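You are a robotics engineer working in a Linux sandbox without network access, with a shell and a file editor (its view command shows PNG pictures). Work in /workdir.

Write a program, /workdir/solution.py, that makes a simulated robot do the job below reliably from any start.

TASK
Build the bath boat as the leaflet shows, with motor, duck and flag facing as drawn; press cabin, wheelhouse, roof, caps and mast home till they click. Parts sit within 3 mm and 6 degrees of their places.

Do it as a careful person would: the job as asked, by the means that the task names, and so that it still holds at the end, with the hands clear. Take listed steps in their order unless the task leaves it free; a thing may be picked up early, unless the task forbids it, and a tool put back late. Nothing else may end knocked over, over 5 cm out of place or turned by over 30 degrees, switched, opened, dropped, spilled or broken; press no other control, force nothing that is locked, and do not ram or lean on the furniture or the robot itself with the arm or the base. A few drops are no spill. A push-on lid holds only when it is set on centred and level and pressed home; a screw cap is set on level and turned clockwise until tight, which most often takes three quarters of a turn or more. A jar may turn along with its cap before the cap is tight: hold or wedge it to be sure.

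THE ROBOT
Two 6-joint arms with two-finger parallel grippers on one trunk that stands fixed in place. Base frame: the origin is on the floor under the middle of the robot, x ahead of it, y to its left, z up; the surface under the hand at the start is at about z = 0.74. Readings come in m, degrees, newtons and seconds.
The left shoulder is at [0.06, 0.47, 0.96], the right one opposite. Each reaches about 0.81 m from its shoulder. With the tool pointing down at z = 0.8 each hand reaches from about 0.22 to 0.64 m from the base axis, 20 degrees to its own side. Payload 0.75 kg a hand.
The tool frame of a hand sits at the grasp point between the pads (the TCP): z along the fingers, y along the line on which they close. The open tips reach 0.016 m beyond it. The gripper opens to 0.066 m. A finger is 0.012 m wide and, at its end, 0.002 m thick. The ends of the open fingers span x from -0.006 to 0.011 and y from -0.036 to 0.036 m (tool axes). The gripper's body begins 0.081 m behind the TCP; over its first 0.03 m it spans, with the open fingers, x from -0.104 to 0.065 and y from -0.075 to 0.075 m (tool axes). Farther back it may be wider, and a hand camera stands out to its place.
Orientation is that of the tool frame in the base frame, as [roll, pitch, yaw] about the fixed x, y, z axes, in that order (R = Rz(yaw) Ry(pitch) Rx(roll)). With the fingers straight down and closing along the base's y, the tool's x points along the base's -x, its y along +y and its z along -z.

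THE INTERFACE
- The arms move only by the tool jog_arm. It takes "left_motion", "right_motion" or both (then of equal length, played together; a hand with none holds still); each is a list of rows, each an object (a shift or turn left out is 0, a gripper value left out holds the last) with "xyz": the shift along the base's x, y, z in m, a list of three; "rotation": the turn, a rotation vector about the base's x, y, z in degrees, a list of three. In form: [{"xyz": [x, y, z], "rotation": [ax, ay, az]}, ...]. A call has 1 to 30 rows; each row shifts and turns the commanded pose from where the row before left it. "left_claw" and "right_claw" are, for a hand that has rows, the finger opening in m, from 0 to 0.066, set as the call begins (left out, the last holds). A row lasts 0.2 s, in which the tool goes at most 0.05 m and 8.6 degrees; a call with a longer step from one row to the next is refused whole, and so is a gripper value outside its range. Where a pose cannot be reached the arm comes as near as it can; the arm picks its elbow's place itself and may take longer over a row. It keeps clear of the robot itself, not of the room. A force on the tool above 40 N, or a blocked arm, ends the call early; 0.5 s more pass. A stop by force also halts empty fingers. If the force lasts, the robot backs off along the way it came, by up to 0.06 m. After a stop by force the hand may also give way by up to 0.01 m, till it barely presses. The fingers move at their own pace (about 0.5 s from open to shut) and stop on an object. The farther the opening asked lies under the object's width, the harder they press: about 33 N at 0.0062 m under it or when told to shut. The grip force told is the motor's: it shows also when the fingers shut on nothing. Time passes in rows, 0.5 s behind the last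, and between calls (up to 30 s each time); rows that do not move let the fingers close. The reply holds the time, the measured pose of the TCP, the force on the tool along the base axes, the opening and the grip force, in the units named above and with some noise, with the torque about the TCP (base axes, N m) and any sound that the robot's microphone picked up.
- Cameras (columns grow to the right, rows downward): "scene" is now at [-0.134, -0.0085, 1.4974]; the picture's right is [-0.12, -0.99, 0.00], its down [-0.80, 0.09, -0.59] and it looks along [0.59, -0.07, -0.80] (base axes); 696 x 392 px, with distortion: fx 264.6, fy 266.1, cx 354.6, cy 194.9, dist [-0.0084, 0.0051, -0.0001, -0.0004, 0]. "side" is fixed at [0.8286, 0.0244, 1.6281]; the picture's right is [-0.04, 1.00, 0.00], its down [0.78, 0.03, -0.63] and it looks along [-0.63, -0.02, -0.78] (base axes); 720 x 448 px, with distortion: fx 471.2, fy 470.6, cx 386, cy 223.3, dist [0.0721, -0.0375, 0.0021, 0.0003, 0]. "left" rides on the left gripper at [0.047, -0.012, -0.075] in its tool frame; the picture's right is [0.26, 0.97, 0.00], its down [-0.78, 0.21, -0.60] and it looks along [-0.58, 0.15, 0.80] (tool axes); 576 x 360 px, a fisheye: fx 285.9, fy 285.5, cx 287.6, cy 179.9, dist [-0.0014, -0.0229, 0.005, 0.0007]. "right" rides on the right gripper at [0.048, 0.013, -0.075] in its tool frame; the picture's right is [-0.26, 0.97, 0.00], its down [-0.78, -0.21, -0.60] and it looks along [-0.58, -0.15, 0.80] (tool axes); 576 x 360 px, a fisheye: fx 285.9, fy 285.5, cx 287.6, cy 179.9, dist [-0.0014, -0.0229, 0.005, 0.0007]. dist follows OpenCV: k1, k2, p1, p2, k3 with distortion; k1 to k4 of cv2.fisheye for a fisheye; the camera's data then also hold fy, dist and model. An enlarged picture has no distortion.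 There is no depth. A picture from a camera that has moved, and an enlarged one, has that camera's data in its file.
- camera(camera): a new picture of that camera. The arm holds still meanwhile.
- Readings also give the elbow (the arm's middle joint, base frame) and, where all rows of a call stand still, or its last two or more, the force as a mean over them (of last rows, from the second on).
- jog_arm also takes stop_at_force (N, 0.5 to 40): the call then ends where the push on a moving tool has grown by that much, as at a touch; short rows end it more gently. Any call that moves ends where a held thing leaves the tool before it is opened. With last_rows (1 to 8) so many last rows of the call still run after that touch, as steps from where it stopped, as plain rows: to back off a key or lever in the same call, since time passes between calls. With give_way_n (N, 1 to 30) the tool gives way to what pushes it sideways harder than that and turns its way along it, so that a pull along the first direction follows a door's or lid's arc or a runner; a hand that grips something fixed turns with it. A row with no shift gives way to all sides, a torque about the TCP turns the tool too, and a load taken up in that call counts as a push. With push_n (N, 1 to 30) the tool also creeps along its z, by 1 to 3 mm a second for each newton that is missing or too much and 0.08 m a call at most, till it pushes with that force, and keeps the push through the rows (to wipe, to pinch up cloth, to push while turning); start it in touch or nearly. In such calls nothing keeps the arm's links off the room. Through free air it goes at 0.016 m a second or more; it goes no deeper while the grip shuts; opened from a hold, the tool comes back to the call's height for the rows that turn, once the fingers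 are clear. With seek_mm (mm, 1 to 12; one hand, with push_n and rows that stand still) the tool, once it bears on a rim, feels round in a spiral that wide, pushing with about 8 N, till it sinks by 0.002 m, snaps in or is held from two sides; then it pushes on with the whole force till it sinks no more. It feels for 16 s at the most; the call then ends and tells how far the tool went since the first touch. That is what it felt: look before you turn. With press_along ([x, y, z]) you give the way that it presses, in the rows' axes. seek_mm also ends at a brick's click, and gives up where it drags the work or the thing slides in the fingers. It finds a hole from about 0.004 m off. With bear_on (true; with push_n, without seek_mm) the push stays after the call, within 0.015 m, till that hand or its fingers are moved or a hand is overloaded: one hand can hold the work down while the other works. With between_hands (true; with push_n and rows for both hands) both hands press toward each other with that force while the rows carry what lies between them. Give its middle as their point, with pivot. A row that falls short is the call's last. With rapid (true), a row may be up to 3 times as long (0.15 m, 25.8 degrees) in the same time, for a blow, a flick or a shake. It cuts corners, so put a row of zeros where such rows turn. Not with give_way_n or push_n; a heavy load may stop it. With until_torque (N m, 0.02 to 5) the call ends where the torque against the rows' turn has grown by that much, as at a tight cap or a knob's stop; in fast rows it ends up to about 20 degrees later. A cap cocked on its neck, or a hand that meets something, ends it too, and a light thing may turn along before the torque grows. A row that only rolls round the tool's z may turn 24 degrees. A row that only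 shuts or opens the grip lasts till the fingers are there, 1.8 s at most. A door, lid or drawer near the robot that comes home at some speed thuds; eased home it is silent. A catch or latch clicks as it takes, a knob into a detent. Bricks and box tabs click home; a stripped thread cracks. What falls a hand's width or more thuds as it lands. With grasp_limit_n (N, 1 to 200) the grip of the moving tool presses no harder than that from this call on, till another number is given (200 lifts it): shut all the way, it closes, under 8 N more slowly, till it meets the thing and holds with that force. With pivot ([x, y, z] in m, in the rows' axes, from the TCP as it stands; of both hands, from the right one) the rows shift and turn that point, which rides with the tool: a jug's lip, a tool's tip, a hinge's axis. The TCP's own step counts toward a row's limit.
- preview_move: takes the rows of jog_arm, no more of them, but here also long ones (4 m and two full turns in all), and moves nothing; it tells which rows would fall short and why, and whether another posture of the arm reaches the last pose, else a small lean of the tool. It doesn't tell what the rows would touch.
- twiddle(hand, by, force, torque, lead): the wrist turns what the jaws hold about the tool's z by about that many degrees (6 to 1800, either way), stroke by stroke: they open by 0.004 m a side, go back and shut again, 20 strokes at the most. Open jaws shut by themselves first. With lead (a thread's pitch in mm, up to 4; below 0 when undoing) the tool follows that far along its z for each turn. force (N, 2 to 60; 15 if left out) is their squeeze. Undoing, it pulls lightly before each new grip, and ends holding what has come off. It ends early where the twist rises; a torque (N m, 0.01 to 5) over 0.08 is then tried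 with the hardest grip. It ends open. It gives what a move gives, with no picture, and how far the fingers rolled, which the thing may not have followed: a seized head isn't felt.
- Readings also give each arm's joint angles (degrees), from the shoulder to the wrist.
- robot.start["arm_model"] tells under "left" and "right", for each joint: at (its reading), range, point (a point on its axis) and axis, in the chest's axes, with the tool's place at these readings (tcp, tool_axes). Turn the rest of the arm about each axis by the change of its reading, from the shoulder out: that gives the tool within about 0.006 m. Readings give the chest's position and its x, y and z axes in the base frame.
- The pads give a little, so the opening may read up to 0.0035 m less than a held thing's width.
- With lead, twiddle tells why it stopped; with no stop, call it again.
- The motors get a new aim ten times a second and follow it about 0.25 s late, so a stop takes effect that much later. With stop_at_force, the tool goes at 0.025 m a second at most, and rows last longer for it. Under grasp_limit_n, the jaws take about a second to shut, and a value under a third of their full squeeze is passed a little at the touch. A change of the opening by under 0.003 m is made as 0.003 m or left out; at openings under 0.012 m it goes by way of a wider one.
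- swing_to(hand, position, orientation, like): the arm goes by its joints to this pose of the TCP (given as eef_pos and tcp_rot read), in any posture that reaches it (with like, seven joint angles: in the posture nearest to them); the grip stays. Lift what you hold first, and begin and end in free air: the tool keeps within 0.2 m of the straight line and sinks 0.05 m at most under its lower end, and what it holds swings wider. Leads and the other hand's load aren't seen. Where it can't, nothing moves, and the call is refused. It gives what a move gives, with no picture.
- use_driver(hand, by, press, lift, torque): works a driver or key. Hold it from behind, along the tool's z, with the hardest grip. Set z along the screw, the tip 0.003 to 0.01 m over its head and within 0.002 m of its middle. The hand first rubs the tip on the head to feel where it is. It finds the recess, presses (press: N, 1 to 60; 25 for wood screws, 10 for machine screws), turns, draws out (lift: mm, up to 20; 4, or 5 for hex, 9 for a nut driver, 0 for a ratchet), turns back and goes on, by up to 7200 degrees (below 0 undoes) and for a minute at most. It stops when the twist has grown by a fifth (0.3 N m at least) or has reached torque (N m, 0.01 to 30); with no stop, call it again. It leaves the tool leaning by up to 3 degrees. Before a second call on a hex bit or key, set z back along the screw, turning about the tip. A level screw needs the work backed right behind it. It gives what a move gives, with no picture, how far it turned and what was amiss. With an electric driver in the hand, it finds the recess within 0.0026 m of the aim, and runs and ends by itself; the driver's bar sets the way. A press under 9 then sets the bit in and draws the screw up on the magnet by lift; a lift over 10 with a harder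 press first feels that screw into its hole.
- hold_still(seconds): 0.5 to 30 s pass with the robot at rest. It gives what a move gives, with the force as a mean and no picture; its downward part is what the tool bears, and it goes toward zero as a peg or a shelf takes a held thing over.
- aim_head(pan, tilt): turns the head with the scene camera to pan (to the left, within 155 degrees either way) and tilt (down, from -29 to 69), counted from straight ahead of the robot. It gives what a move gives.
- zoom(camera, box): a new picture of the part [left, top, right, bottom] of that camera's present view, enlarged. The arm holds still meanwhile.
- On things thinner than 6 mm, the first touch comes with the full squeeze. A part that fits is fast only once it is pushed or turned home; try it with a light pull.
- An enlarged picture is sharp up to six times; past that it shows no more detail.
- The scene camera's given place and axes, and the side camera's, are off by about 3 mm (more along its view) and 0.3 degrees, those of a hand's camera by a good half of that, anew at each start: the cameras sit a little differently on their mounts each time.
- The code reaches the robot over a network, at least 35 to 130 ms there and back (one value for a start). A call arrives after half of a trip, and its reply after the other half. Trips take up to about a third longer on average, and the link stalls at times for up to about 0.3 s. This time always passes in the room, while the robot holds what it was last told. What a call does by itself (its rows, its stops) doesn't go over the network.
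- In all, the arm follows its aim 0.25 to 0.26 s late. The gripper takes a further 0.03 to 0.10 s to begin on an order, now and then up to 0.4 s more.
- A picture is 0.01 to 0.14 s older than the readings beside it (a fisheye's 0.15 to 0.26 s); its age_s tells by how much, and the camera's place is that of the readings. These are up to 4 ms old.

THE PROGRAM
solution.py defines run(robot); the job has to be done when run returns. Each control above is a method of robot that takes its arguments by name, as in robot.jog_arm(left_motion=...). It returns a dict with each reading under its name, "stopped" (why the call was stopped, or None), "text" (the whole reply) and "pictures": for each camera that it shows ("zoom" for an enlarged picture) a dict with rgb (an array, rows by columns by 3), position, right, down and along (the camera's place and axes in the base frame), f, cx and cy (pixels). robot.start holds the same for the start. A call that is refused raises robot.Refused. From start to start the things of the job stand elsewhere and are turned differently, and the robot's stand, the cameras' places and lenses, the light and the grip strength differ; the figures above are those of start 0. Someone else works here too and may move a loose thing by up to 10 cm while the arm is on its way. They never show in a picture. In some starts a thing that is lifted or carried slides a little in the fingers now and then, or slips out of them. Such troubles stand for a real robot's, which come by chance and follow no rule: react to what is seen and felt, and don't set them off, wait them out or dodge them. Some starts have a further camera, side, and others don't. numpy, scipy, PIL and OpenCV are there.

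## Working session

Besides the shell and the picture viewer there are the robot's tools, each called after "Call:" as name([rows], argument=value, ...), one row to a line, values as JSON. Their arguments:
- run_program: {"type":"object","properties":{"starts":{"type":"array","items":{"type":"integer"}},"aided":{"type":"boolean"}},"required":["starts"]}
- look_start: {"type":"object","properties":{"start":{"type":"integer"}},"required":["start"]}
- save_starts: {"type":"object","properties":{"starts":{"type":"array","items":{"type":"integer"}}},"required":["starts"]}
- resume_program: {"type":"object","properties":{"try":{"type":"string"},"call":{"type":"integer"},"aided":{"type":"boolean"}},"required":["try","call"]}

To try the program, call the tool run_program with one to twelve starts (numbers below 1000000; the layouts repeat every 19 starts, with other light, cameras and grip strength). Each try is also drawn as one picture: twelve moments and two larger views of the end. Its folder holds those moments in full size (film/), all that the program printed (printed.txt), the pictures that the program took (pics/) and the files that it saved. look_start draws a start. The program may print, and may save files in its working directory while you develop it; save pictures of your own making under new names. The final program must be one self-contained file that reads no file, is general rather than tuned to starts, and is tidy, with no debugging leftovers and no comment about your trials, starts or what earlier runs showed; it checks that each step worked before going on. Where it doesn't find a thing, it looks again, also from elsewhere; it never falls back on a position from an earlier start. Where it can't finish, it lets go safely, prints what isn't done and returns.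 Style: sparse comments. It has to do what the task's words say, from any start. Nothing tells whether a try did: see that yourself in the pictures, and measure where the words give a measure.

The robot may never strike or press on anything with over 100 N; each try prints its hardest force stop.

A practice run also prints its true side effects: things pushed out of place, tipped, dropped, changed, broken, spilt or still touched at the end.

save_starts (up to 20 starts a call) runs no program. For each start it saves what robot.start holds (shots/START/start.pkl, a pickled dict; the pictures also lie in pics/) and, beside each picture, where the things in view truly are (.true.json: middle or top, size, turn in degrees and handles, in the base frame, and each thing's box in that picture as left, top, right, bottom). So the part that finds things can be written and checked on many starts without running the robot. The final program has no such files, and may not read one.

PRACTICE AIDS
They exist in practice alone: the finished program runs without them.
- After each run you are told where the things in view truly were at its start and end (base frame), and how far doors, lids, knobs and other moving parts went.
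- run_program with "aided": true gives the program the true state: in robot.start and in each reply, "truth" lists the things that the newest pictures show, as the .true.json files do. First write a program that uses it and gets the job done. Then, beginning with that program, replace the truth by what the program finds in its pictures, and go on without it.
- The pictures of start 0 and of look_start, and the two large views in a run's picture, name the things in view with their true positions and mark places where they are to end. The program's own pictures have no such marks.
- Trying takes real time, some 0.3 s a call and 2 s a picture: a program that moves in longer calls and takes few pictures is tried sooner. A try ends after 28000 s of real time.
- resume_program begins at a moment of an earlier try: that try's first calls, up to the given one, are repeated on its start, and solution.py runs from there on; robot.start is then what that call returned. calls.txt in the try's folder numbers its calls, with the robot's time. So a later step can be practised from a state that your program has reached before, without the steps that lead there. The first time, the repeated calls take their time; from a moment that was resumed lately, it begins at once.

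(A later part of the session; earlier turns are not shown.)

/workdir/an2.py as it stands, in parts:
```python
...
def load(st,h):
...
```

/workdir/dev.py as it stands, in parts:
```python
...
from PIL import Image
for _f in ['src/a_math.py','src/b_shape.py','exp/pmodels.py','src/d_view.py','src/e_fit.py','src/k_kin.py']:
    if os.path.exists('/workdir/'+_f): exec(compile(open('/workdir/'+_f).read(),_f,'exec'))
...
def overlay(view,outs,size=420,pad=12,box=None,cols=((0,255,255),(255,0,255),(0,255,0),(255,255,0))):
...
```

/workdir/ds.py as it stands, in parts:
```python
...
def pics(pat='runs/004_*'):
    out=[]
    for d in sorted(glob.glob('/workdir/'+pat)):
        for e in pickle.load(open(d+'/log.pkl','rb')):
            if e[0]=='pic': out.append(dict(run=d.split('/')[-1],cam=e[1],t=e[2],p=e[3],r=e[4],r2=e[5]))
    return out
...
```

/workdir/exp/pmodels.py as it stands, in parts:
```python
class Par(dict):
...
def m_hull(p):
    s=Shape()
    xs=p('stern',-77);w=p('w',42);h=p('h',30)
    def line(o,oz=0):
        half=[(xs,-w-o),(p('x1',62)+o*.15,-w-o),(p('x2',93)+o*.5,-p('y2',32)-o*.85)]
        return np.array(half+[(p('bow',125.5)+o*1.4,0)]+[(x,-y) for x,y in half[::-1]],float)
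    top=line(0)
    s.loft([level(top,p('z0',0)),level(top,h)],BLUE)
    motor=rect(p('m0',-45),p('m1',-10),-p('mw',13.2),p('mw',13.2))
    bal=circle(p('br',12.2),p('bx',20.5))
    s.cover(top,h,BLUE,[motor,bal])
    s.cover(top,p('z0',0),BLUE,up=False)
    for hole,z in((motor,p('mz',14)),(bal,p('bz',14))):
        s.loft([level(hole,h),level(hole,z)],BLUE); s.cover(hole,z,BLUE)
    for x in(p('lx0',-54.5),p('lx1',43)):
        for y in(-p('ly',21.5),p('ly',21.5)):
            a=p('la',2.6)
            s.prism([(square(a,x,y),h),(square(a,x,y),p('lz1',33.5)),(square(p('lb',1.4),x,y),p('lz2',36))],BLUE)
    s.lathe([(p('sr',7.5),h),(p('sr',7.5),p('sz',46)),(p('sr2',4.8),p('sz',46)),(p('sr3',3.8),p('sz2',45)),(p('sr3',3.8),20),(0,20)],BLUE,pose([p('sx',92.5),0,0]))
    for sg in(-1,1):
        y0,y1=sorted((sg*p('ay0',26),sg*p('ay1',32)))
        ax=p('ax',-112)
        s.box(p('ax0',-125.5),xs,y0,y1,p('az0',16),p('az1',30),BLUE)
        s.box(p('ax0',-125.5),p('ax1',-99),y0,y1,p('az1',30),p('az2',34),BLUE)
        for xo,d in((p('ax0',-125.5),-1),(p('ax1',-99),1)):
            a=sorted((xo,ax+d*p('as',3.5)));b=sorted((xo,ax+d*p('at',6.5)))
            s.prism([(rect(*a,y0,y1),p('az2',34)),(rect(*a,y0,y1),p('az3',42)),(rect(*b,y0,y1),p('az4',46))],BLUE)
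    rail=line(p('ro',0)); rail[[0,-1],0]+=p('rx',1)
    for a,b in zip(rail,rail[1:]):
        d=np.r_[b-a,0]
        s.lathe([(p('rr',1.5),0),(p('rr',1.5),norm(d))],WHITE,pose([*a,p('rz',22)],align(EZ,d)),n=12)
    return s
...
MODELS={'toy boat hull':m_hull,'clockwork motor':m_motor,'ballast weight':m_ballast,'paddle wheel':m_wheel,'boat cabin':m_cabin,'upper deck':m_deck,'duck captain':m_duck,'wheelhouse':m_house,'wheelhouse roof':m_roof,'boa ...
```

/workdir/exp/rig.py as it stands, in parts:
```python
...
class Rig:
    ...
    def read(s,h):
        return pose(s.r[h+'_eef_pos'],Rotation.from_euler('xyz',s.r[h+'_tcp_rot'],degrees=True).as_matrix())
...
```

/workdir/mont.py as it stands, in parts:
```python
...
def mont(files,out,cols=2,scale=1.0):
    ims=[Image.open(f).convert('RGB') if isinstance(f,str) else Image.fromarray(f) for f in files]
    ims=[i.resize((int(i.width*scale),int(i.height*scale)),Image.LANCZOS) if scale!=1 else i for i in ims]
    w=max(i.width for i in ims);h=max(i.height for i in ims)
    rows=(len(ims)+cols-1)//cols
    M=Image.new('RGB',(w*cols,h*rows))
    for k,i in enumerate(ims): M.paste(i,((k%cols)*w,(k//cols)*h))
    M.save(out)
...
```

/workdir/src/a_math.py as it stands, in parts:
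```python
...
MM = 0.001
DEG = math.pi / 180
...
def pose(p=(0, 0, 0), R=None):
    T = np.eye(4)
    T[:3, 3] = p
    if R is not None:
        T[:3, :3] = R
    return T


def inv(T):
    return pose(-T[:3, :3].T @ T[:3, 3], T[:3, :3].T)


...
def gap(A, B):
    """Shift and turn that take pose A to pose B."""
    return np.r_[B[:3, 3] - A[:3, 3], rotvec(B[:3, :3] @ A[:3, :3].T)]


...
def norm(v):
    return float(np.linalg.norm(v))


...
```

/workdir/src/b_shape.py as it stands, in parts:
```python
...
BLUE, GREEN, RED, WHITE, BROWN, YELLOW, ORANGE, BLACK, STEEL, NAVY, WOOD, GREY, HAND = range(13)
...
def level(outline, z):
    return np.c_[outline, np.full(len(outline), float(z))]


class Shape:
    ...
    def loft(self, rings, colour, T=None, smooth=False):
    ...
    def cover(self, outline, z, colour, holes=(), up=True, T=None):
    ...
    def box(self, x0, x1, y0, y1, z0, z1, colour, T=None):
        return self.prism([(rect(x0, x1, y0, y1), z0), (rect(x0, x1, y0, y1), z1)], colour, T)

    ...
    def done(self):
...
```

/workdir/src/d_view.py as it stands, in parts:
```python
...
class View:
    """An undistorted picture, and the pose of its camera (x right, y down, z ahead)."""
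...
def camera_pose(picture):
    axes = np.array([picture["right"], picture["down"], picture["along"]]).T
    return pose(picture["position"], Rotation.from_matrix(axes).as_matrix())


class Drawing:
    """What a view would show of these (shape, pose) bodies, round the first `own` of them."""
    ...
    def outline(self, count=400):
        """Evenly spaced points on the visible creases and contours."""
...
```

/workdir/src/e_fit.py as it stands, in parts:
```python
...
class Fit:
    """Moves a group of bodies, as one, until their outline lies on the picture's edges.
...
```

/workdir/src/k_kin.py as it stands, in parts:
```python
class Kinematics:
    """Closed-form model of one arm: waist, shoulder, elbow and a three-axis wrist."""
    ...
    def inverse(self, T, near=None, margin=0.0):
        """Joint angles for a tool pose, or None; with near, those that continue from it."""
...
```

View /tmp/a.png

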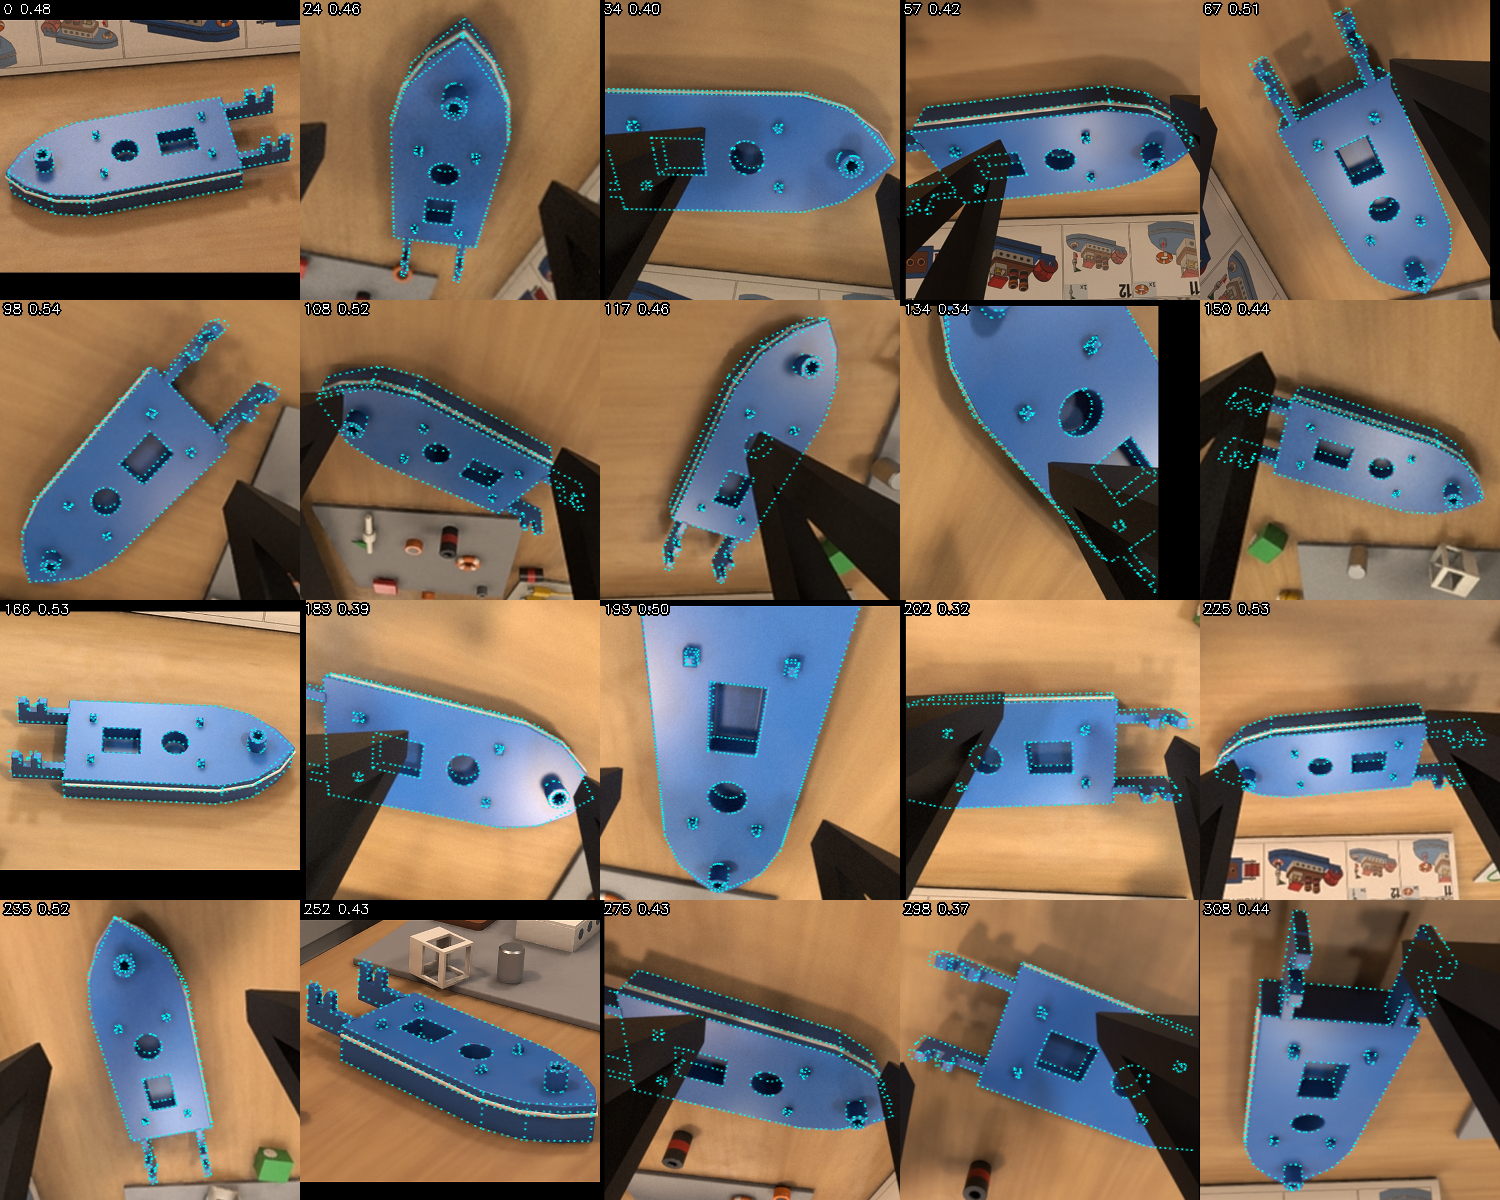

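```bash
cd /workdir; python3 - <<'E'
s=open('exp/pmodels.py').read()
s=s.replace("""    s.loft([level(top,p('z0',0)),level(top,h)],BLUE)
""","""    half=[(p('bs',-77),-p('bw',40)),(p('bx1',61),-p('bw',40)),(p('bx2',91),-p('by2',30))]
    low=np.array(half+[(p('bbow',121),0)]+[(x,-y) for x,y in half[::-1]],float)
    s.loft([level(low,p('z0',0)),level(top,h)],BLUE)
""").replace("s.cover(top,p('z0',0),BLUE,up=False)","s.cover(low,p('z0',0),BLUE,up=False)")
open('exp/pmodels.py','w').write(s)
E
cat > parfit.py <<'E'
from dev import *
PAR={n:Par() for n in MODELS}
if os.path.exists('par.json'):
    for n,v in json.load(open('par.json')).items(): PAR[n].update(v)
def savepar(): json.dump(PAR,open('par.json','w'))
def parfit(name,items,fixed=(),rounds=(6,4,3,3,2,2),psig=1.0,count=700,colour=False,sig=[.005]*3+[.05]*3):
    """items: list of [view,T,others]"""
    m=MODELS[name];par=PAR[name]
    for reach in rounds:
        s=m(par).done()
        keys=[k for k in par if k not in fixed]
        dV=[]
        for k in keys:
            q=Par(par);q[k]+=1e-6
            c=np.array(m(q).corners,float).reshape(-1,3)
            if c.shape!=(len(s.quads)*4,3): dV.append(0*s.points);continue
            d=(c[s.firsts]*MM-s.points)/1e-6
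            d[np.abs(d).max(1)>0.02]=0
            dV.append(d)
        dV=np.array(dV)
        H=np.eye(len(keys))/psig**2;b=np.zeros(len(keys));sc=[];res=[]
        for it in items:
            v,T=it[:2]
            f=Fit(v,[(s,T)],sig,others=it[2] if len(it)>2 else (),reach=(reach,reach),count=count,colour=colour)
            it[1]=f.T;sc.append(f.score)
            if f.score<0.15: continue
            o=f.outline;e=s.edges[o.edge]
            dP=(dV[:,e[:,0]]*(1-o.t)[None,:,None]+dV[:,e[:,1]]*o.t[None,:,None])@f.T[:3,:3].T
            A=np.einsum('knc,nc->nk',dP,f.J[:,:3]);W=f.weights[:,None]
            G=np.linalg.inv(f.J.T@(f.J*W)+f.prior);C=A.T@(f.J*W)
            H+=A.T@(A*W)-C@G@C.T;b+=A.T@(f.weights*f.residual)-C@G@(f.J.T@(f.weights*f.residual))
            res.append(np.sqrt((f.weights*f.residual**2).sum()/f.weights.sum()))
        x=np.linalg.solve(H,b)
        for k,d in zip(keys,x): par[k]+=float(np.clip(d*1.3,-1.5,1.5))
    sd=np.sqrt(np.diag(np.linalg.inv(H)))
    print(name,'score',round(np.mean(sc),3),'rms',round(np.mean(res),3),' '.join(f'{k}={par[k]:.2f}'+(f'(±{e:.1f})' if e>0.1 else '') for k,e in zip(keys,sd)))
    return sc
E
cat > t.py <<'E'
from parfit import *
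from ds import pics
P=pics()
H=pickle.load(open('hull0.pkl','rb'))
items=[[View(P[k]['p']),T] for k,T,_,_ in H]
sc=parfit('toy boat hull',items,fixed=('ax0','bow','sz'),rounds=(8,8,6,6,4,4,3,3,3,2,2,2))
savepar()
pickle.dump([(h[0],it[1],s,h[3]) for h,it,s in zip(H,items,sc)],open('hull0.pkl','wb'))
s=m_hull(PAR['toy boat hull']).done()
ims=[]
for (k,*_),(v,T) in zip(H,items):
    if k in(252,275,308,193):
        ims.append(overlay(v,[Drawing(v,[(s,T)],limit=600).outline(900)],800))
mont(ims+[],'/tmp/a.png',2)
E
time python3 t.py
```

```text
toy boat hull score 0.553 rms 0.392 stern=-79.98 w=41.81 h=30.27 x1=54.77(±0.3) x2=90.35(±0.2) y2=33.29(±0.1) bs=-80.05(±0.1) bw=41.60 bx1=55.08(±0.5) bx2=89.50(±0.5) by2=33.39(±0.3) bbow=118.44(±0.4) z0=0.87(±0.2) m0=-47.33 m1=-13.43 mw=12.94 br=11.87 bx=17.63 mz=14.34(±0.2) bz=14.10(±0.2) lx0=-56.97 lx1=40.21 ly=21.60 la=2.92 lz1=34.46(±0.1) lb=1.54 lz2=37.50(±0.1) sr=7.68 sr2=4.28 sr3=4.34(±0.1) sz2=45.57(±0.3) sx=89.61 ay0=26.07 ay1=31.95 ax=-112.36 az0=13.18(±0.2) az1=31.45(±0.1) ax1=-99.44 az2=31.38(±0.2) as=3.61 at=6.43 az3=40.27(±0.2) az4=45.43(±0.1) ro=0.47 rx=1.51(±0.2) rr=1.22 rz=22.57(±0.1)
real	0m19.094s
user	0m29.966s
sys	0m0.519s
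```

View /tmp/a.png

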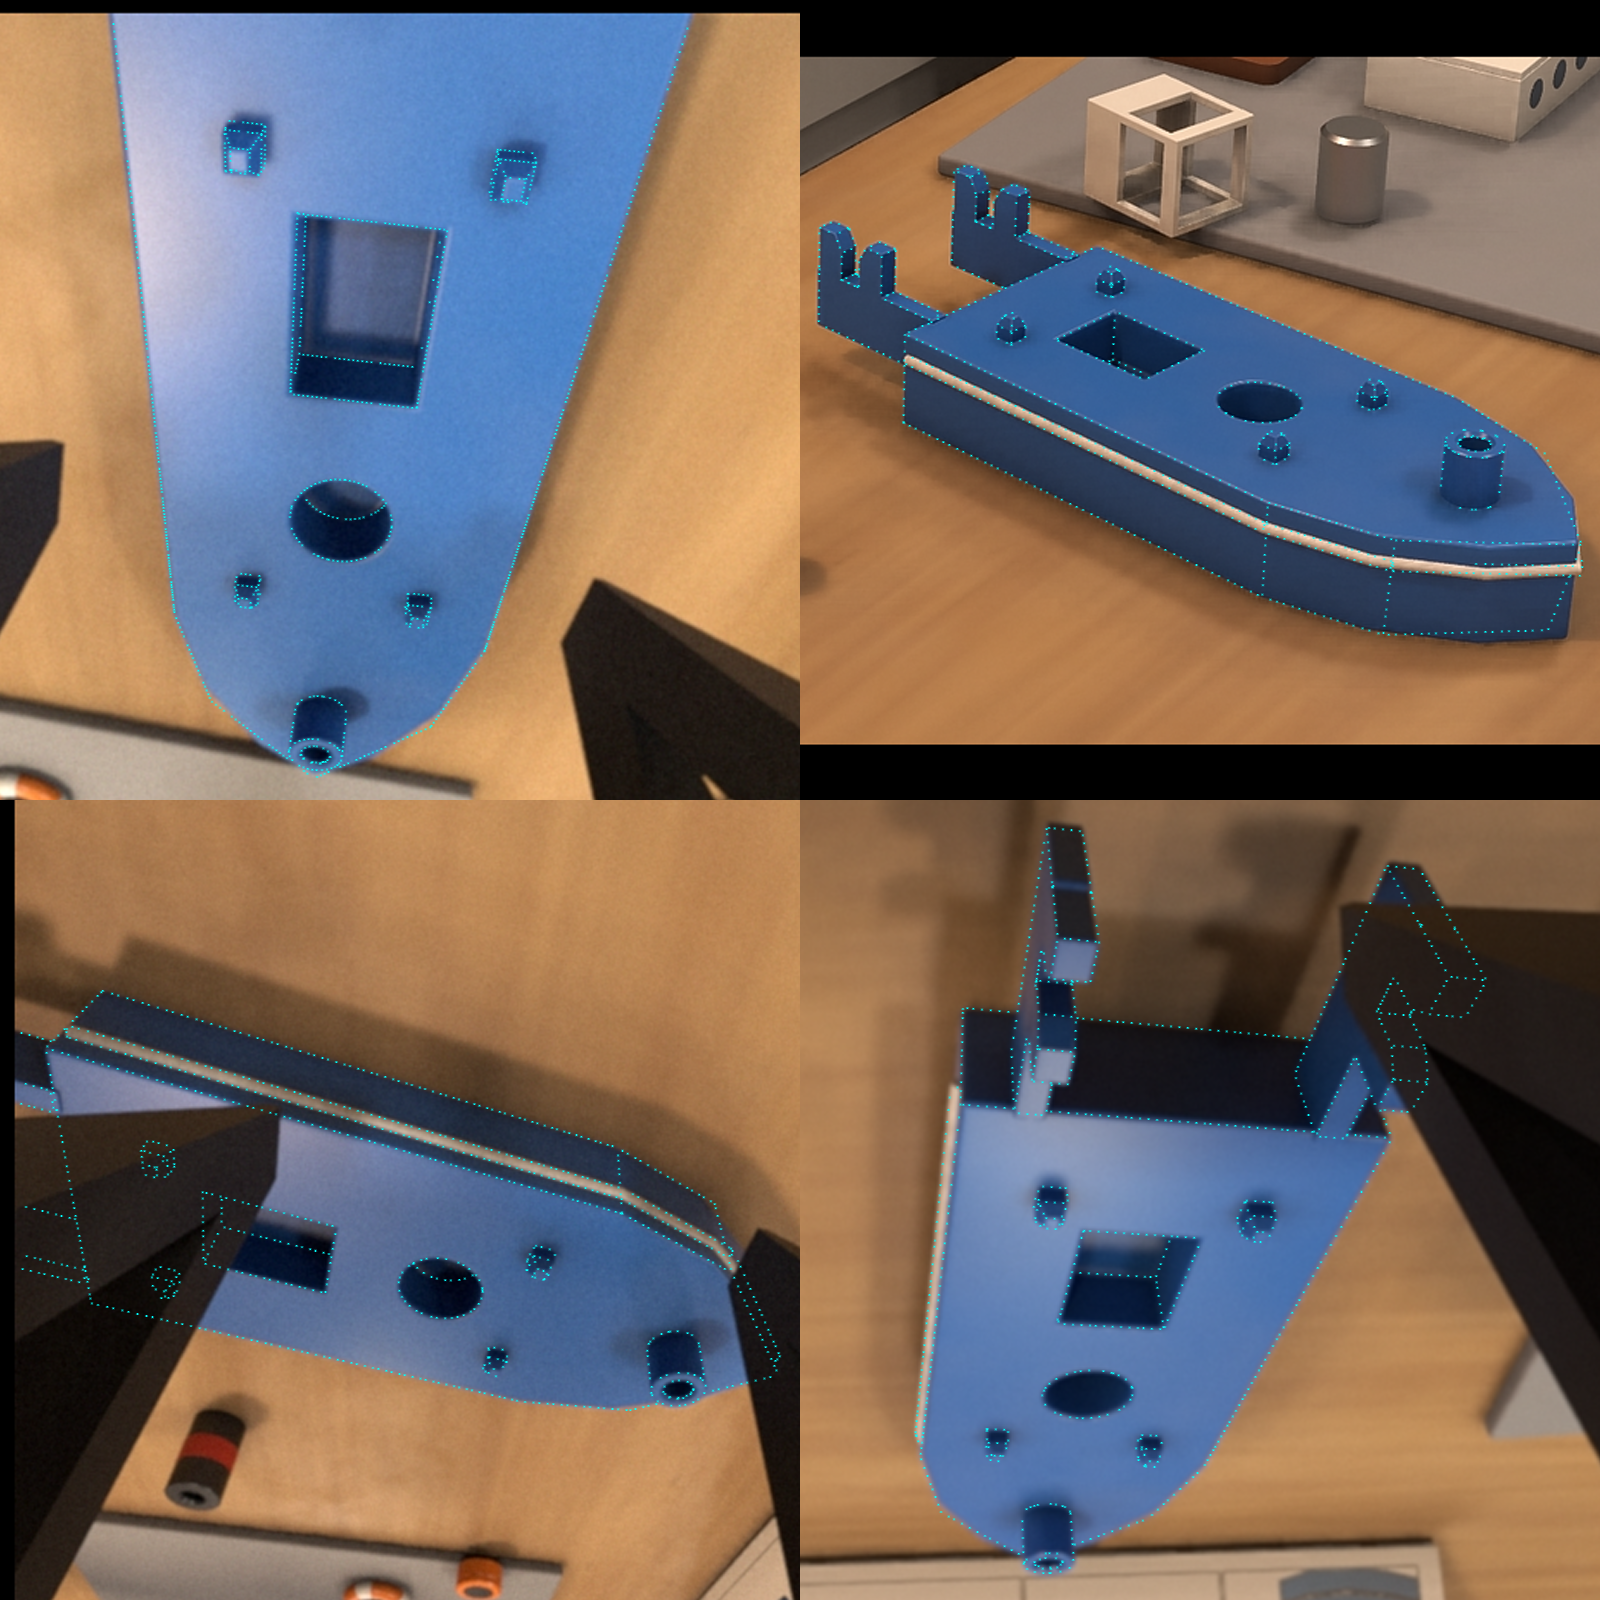

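```bash
cd /workdir; python3 - <<'E'
import re,json
s=open('exp/pmodels.py').read()
a=s.index("    half=[(p('bs'");b=s.index("    s.loft([level(low")
s=s[:a]+"    low=top\n"+s[b:]
s=s.replace("-p('y2',32)-o*.85)]","-p('y2',32)-o*.85),(p('x3',111)+o*.7,-p('y3',18)-o*.7)]")
s=s.replace("        s.box(p('ax0',-125.5),p('ax1',-99),y0,y1,p('az1',30),p('az2',34),BLUE)\n","").replace("p('az2',34)","p('az1',30)")
open('exp/pmodels.py','w').write(s)
P=json.load(open('par.json'));h=P['toy boat hull']
for k in('bs','bw','bx1','bx2','by2','bbow','az2'): h.pop(k)
h.update(stern=-80,w=42,h=30,bow=124)
json.dump(P,open('par.json','w'))
E
sed -i "s/fixed=('ax0','bow','sz'),rounds=(8,8,6,6,4,4,3,3,3,2,2,2)/fixed=('stern','w','h'),rounds=(6,6,4,4,3,3,3,2,2,2,2,2)/" t.py; python3 t.py
cat > armfit.py <<'E'
from dev import *
from ds import pics
from scipy.optimize import least_squares
P=pics()
H=pickle.load(open('hull0.pkl','rb'))
for run in sorted(set(p['run'] for p in P)):
    st=pickle.load(open(f"shots/{run.split('start')[1]}/start.pkl",'rb'))
    for k,T,sc,T0 in H:
        p=P[k]
        if p['run']!=run: continue
        C=camera_pose(p['p']);Ct=T0@inv(T)@C
        if p['cam'] in('left','right'):
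            h=p['cam'];r=p['r']
            R=pose(r[h+'_eef_pos'],Rotation.from_euler('xyz',r[h+'_tcp_rot'],degrees=True).as_matrix())
            Rt=Ct@inv(C)@R
            K=Kinematics(st['arm_model'][h],st['chest position'])
            q=K.inverse(R);qt=K.inverse(Rt,q)
            if qt is None: continue
            print(run[9:],h[0],k,round(sc,2),'q',np.round(q/DEG),'dq',(qt-q)/DEG,'dp',gap(R,Rt)[:3]*1000,round(norm(gap(R,Rt)[3:])/DEG,1))
        else: print(run[9:],p['cam'],round(sc,2),gap(T0,T)[:3]*1000,gap(T0,T)[3:]/DEG)
E
python3 armfit.py
```

```text
toy boat hull score 0.58 rms 0.371 x1=55.43(±0.3) x2=85.46(±0.2) y2=34.96(±0.1) bow=125.37(±0.2) z0=0.61 m0=-47.13 m1=-13.04 mw=12.99 br=11.94 bx=18.21 mz=13.98(±0.1) bz=13.78(±0.2) lx0=-56.83 lx1=40.92 ly=21.70 la=2.94 lz1=34.22(±0.1) lb=1.55 lz2=37.32(±0.1) sr=7.72 sz=45.85 sr2=4.29 sr3=4.38(±0.1) sz2=45.38(±0.3) sx=90.60(±0.1) ay0=26.19 ay1=32.11 ax=-112.55 ax0=-125.73 az0=12.78(±0.1) az1=31.20 ax1=-99.54 as=3.64 at=6.46 az3=40.07(±0.2) az4=45.30 ro=0.53 rx=1.57(±0.3) rr=1.22 rz=22.31 x3=110.49(±0.2) y3=18.95(±0.2)
0 scene 0.73 [ 0.83  4.13 -5.8 ] [-0.25  0.47 -0.93]
0 side 0.74 [-0.43  0.22 -8.35] [-0.04 -0.05 -0.38]
0 l 16 0.43 q [-50.  48.  50.   8.  79. 119.] dq [ 0.89 -1.83  2.73 -2.29 -2.43 -0.41] dp [0.06 1.27 3.06] 3.1
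0 l 24 0.58 q [-39.  24.  86. -14.  63.  60.] dq [ 0.96 -1.98  3.2  -2.32 -3.41  1.61] dp [0.28 3.38 2.61] 3.1
0 l 25 0.6 q [-40.  30.  88. -15.  53.  59.] dq [ 1.08 -2.22  2.46 -2.51 -2.1   0.74] dp [1.35 4.08 9.09] 3.4
0 l 26 0.63 q [-47.  52.  49. -13.  70.  51.] dq [ 1.47 -3.41  6.03 -2.83 -4.01  0.72] dp [2.19 8.93 5.38] 3.7
0 l 34 0.52 q [-50.  56.  34.  -6.  98. -43.] dq [ 1.3  -3.35  5.73 -3.19 -4.28  1.51] dp [0.88 1.19 4.53] 4.0
0 r 48 0.7 q [ 45.  44.  57.   8.  75. 118.] dq [-1.23  0.27 -1.98  0.4   3.74 -2.8 ] dp [  4.17 -10.26   7.46] 2.6
0 r 56 0.55 q [ 68.  26.  82. -14.  64.  62.] dq [-1.08 -0.84  0.75  0.66  1.06 -2.04] dp [  4.08 -10.08   2.27] 1.5
0 r 57 0.57 q [ 64.  43.  64. -12.  64.  54.] dq [-0.67 -0.62  0.3   0.63  1.51 -2.36] dp [ 1.87 -7.76  3.35] 2.0
0 r 58 0.6 q [ 57.  30.  91. -15.  52.  60.] dq [-0.61  0.12 -1.03  0.89  1.72 -2.86] dp [ 2.69 -2.51  2.96] 1.9
0 r 67 0.64 q [ 44.  48.  52.  -6.  90. -37.] dq [-0.52  1.66 -5.24  0.26  4.17 -2.44] dp [ 6.22  0.64 11.13] 1.7
15 scene 0.62 [ 8.31  8.16 -9.12] [-0.48 -0.22 -0.23]
15 side 0.68 [  3.22   6.28 -12.38] [ 0.04  0.32 -0.31]
15 l 98 0.62 q [-54.  37.  55.   8.  86. 124.] dq [ 0.01 -1.    1.36 -0.3  -1.41 -4.87] dp [-0.79 -0.58  2.15] 5.0
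15 l 99 0.7 q [-61.  33.  81.   9.  65. 117.] dq [-0.35 -0.06  0.35 -0.56 -1.15 -4.05] dp [-3.26 -4.37 -1.32] 4.1
15 l 100 0.65 q [-53.  54.  40.   8.  83. 120.] dq [-0.41 -2.08  3.98 -0.38 -3.1  -3.87] dp [-5.31 -2.4   0.15] 3.5
15 l 108 0.58 q [-42.  10. 107. -16.  57.  65.] dq [-0.13 -1.04  1.68 -0.28 -2.25 -3.  ] dp [-1.18  0.42 -0.31] 3.6
15 l 109 0.56 q [-50.  17. 109. -18.  46.  64.] dq [ 0.19 -1.09  0.84 -0.13 -1.36 -3.87] dp [2.41 0.38 4.6 ] 4.4
15 l 110 0.67 q [-45.  33.  84. -15.  55.  58.] dq [ 1.11 -1.91  3.46 -0.78 -2.54 -0.94] dp [ 1.62 11.15  0.59] 3.1
15 l 117 0.52 q [-62.  35.  58.  -7.  94. -44.] dq [-0.38 -0.37  1.13  0.27 -1.47 -2.74] dp [-1.8  -1.74 -2.9 ] 2.6
15 l 118 0.56 q [-63.  35.  76.  -7.  78. -40.] dq [-0.21 -0.56  0.71 -0.19 -1.37 -2.96] dp [-1.17 -2.59  0.85] 3.1
15 l 126 0.55 q [ -73.   55.   43.   12.   93. -131.] dq [ 0.   -2.22  4.16 -0.85 -3.14 -2.64] dp [-3.38  1.4  -0.68] 2.7
15 r 134 0.44 q [ 65.  50.  46.   7.  80. 119.] dq [-0.05  0.37 -0.79 -1.6   0.83 -1.7 ] dp [ 5.21 -2.78 -0.27] 2.6
15 r 142 0.47 q [ 77.  30.  88. -14.  53.  59.] dq [ 0.58  0.39 -0.54 -1.6   0.91 -0.96] dp [-0.16  0.29 -0.05] 2.8
15 r 143 0.49 q [ 64.  34.  81. -14.  56.  58.] dq [ 0.32  0.32 -0.51 -1.41  0.69 -1.91] dp [ 1.49 -0.11  0.36] 3.2
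15 r 150 0.51 q [ 60.  37.  54.  -5.  98. -40.] dq [ 0.3  -0.55  1.38 -1.54 -0.87 -1.05] dp [ 1.48 -2.91 -1.61] 2.0
15 r 151 0.48 q [ 66.  45.  54.  -5.  89. -39.] dq [ 0.4  -0.45  0.1  -1.9   0.4  -0.99] dp [ 2.32 -2.06  4.53] 2.4
15 r 152 0.66 q [ 54.  51.  44.  -5.  94. -39.] dq [ 0.57  0.04  0.17 -1.72  0.26 -1.27] dp [-0.31 -1.43 -0.35] 2.5
7 scene 0.76 [  3.61   0.49 -10.38] [-0.06  0.32  0.24]
7 side 0.48 [  9.73   5.43 -11.41] [ 0.04  0.03 -0.02]
7 l 182 0.49 q [-51.  41.  46.   8.  90. 124.] dq [-0.57 -3.16  3.96  0.85 -2.41 -2.48] dp [-4.83  1.92  9.73] 2.6
7 l 183 0.47 q [-57.  55.  37.   8.  86. 120.] dq [ 0.13 -3.4   4.48 -0.12 -2.99 -1.02] dp [-0.19  1.65 10.99] 2.2
7 l 184 0.5 q [-50.  32.  82.   9.  65. 117.] dq [-0.56  0.53 -1.51 -0.48 -0.36 -0.7 ] dp [  0.77 -10.9    2.71] 1.5
7 l 192 0.54 q [-39.  13. 102. -16.  59.  64.] dq [-0.24 -1.    0.73 -0.13 -1.04 -0.25] dp [-1.03 -1.28  3.98] 1.3
7 l 193 0.62 q [-48.  33.  83. -15.  57.  57.] dq [ 0.38 -1.93  1.48 -0.48 -0.41 -0.96] dp [-0.43  3.83  9.89] 1.8
7 l 194 0.59 q [-40.  19. 109. -18.  46.  63.] dq [-0.71  0.34 -1.24 -0.37 -0.37 -0.98] dp [ 2.65 -9.78  3.53] 1.2
7 l 201 0.54 q [-59.  40.  48.  -7.  99. -44.] dq [ 1.4   1.52 -3.63 -2.67  1.55  0.95] dp [ 6.81 -3.9   5.78] 2.9
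7 l 202 0.5 q [-52.  35.  77.  -7.  77. -40.] dq [-0.9   0.06 -2.2  -0.72  0.59 -1.08] dp [ -2.3  -13.33   9.83] 1.6
7 l 209 0.66 q [ -62.   54.   45.   12.   92. -131.] dq [ 0.36 -1.54  1.81 -1.33 -1.89  0.99] dp [-0.28 -1.76  4.07] 2.2
7 r 217 0.72 q [ 54.  47.  53.   8.  77. 118.] dq [ 0.69  0.3  -0.75 -1.84  0.96  1.45] dp [-1.18 -0.35  0.1 ] 1.9
7 r 225 0.57 q [ 75.  25.  83. -14.  64.  63.] dq [ 0.15 -0.32  0.55 -1.57 -0.1   1.59] dp [ 2.85 -2.51  0.98] 1.5
7 r 226 0.58 q [ 66.  28.  90. -14.  52.  60.] dq [ 1.21 -0.21 -0.64 -1.64  1.29  1.7 ] dp [-4.48  3.15  5.53] 1.3
7 r 227 0.66 q [ 71.  47.  58. -12.  66.  54.] dq [ 0.57  0.01 -0.05 -1.64  0.47  1.35] dp [-0.81 -0.45  1.05] 1.4
7 r 235 0.59 q [ 57.  43.  44.  -6. 102. -41.] dq [-0.12 -0.87  1.53 -1.43 -1.04  2.23] dp [ 4.34 -4.37  0.65] 3.0
7 r 236 0.7 q [ 55.  43.  61.  -5.  86. -39.] dq [ 0.67  0.44 -2.87 -1.81  2.41  0.97] dp [ 2.97  3.64 11.12] 2.0
9 scene 0.65 [-4.42 -0.73 -3.34] [0.03 0.42 0.26]
9 side 0.67 [-8.41  3.07 -3.93] [-0.06  0.15  0.75]
9 l 267 0.63 q [-59.  49.  49.   8.  80. 119.] dq [-0.17 -0.96  0.96  3.44  0.91  0.77] dp [5.82 9.83 6.31] 3.8
9 l 274 0.5 q [-41.  25.  84. -14.  64.  60.] dq [-1.37  0.1  -0.2   4.16  0.96  2.93] dp [-2.52  3.48 -2.71] 7.1
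9 l 275 0.56 q [-43.  46.  60. -13.  66.  53.] dq [-0.91 -1.15  0.95  3.4   1.3   2.12] dp [-5.    6.48  3.58] 5.5
9 l 276 0.55 q [-50.  32.  88. -15.  54.  58.] dq [-0.62  1.68 -2.76  4.03  1.99  1.1 ] dp [ 6.47 -0.2  -3.84] 5.3
9 l 284 0.62 q [-60.  66.  15.  -8. 106. -36.] dq [-0.94 -1.12  3.25  3.41 -0.26  2.48] dp [-1.41  6.54 -5.56] 4.5
9 r 298 0.51 q [ 57.  42.  60.   8.  74. 117.] dq [-1.8  -0.65 -0.04  1.71  3.31  0.62] dp [  3.93 -13.96   6.82] 4.0
9 r 306 0.53 q [ 69.  22.  88. -14.  62.  64.] dq [-2.18  0.11 -0.82  2.59  3.5   0.77] dp [  6.74 -13.7    0.52] 5.7
9 r 307 0.65 q [ 57.  37.  77. -14.  58.  57.] dq [-1.1  -0.8   0.36  2.18  2.9   1.  ] dp [ -2.34 -12.49   3.02] 4.6
9 r 308 0.57 q [ 69.  28.  94. -15.  50.  61.] dq [-2.26 -0.15 -0.23  2.38  2.23  0.49] dp [  9.47 -12.73   0.29] 5.1
9 r 316 0.44 q [ 50.  36.  56.  -5.  97. -40.] dq [ -1.2    6.55 -12.9    0.77  11.54   0.9 ] dp [ 7.54 -1.96  9.59] 5.9
9 r 317 0.39 q [ 47.  55.  37.  -5.  97. -40.] dq [-1.41  1.76 -4.54  1.84  5.44  0.5 ] dp [ 1.05 -9.    7.07] 3.9
9 r 318 0.48 q [ 58.  41.  67.  -5.  83. -38.] dq [-2.19  1.33 -3.19  2.03  4.36  0.46] dp [ 8.71 -8.2   5.02] 4.6
```

```bash
cd /workdir && ls -la . src exp && wc -l src/* exp/* *.py && ls runs
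```

```text
.:
total 140
drwxr-xr-x  8 agent agent  4096 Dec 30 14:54 .
drwxr-xr-x 22 root  root   4096 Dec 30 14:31 ..
-rw-r--r--  1 agent agent   794 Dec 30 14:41 an1.py
-rw-r--r--  1 agent agent  1237 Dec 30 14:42 an2.py
-rw-r--r--  1 agent agent   440 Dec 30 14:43 an3.py
-rw-r--r--  1 agent agent   356 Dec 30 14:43 an4.py
-rw-r--r--  1 agent agent   819 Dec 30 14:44 an5.py
-rw-r--r--  1 agent agent   941 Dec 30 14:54 armfit.py
-rw-r--r--  1 agent agent  1658 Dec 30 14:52 calib0.py
-rw-r--r--  1 agent agent  1518 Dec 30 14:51 dev.py
-rw-r--r--  1 agent agent  1269 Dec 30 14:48 ds.py
drwxr-xr-x  2 agent agent  4096 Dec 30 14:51 exp
-rw-r--r--  1 agent agent 20542 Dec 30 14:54 hull0.pkl
-rw-r--r--  1 agent agent  1186 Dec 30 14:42 kin0.py
-rw-r--r--  1 agent agent   589 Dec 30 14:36 mont.py
-rw-r--r--  1 agent agent  1381 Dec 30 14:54 par.json
-rw-r--r--  1 agent agent  1894 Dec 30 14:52 parfit.py
drwxr-xr-x  2 agent agent  4096 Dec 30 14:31 pics
-rw-r--r--  1 agent agent   898 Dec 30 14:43 plot.py
drwxr-xr-x 11 agent agent  4096 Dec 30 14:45 runs
drwxr-xr-x 21 agent agent  4096 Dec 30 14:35 shots
-rw-r--r--  1 agent agent   609 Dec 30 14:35 showtrue.py
-rw-r--r--  1 agent agent  9113 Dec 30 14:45 solution.py
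drwxr-xr-x  2 agent agent  4096 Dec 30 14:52 src
drwxr-xr-x  3 agent agent  4096 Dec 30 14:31 start0
-rw-r--r--  1 agent agent   537 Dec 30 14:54 t.py
-rw-r--r--  1 agent agent  1246 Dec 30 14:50 tri.py
-rw-r--r--  1 agent agent   309 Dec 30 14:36 truthlib.py

exp:
total 24
drwxr-xr-x 2 agent agent 4096 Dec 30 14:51 .
drwxr-xr-x 8 agent agent 4096 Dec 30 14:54 ..
-rw-r--r-- 1 agent agent 2476 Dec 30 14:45 collect.py
-rw-r--r-- 1 agent agent 6898 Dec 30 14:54 pmodels.py
-rw-r--r-- 1 agent agent 2060 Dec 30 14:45 rig.py

src:
total 44
drwxr-xr-x 2 agent agent 4096 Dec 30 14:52 .
drwxr-xr-x 8 agent agent 4096 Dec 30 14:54 ..
-rw-r--r-- 1 agent agent 1934 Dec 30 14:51 a_math.py
-rw-r--r-- 1 agent agent 4397 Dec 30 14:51 b_shape.py
-rw-r--r-- 1 agent agent 8209 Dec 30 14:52 d_view.py
-rw-r--r-- 1 agent agent 4707 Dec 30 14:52 e_fit.py
-rw-r--r-- 1 agent agent 2699 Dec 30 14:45 k_kin.py
   97 src/a_math.py
   97 src/b_shape.py
  155 src/d_view.py
   93 src/e_fit.py
   59 src/k_kin.py
   47 exp/collect.py
  117 exp/pmodels.py
   41 exp/rig.py
   12 an1.py
   24 an2.py
   13 an3.py
    6 an4.py
   20 an5.py
   20 armfit.py
   38 calib0.py
   24 dev.py
   29 ds.py
   27 kin0.py
   12 mont.py
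   37 parfit.py
   15 plot.py
   15 showtrue.py
  243 solution.py
   14 t.py
   20 tri.py
    9 truthlib.py
 1284 total
002_start0
003_start0
003_start1
003_start2
003_start3
004_start0
004_start15
004_start7
004_start9
```

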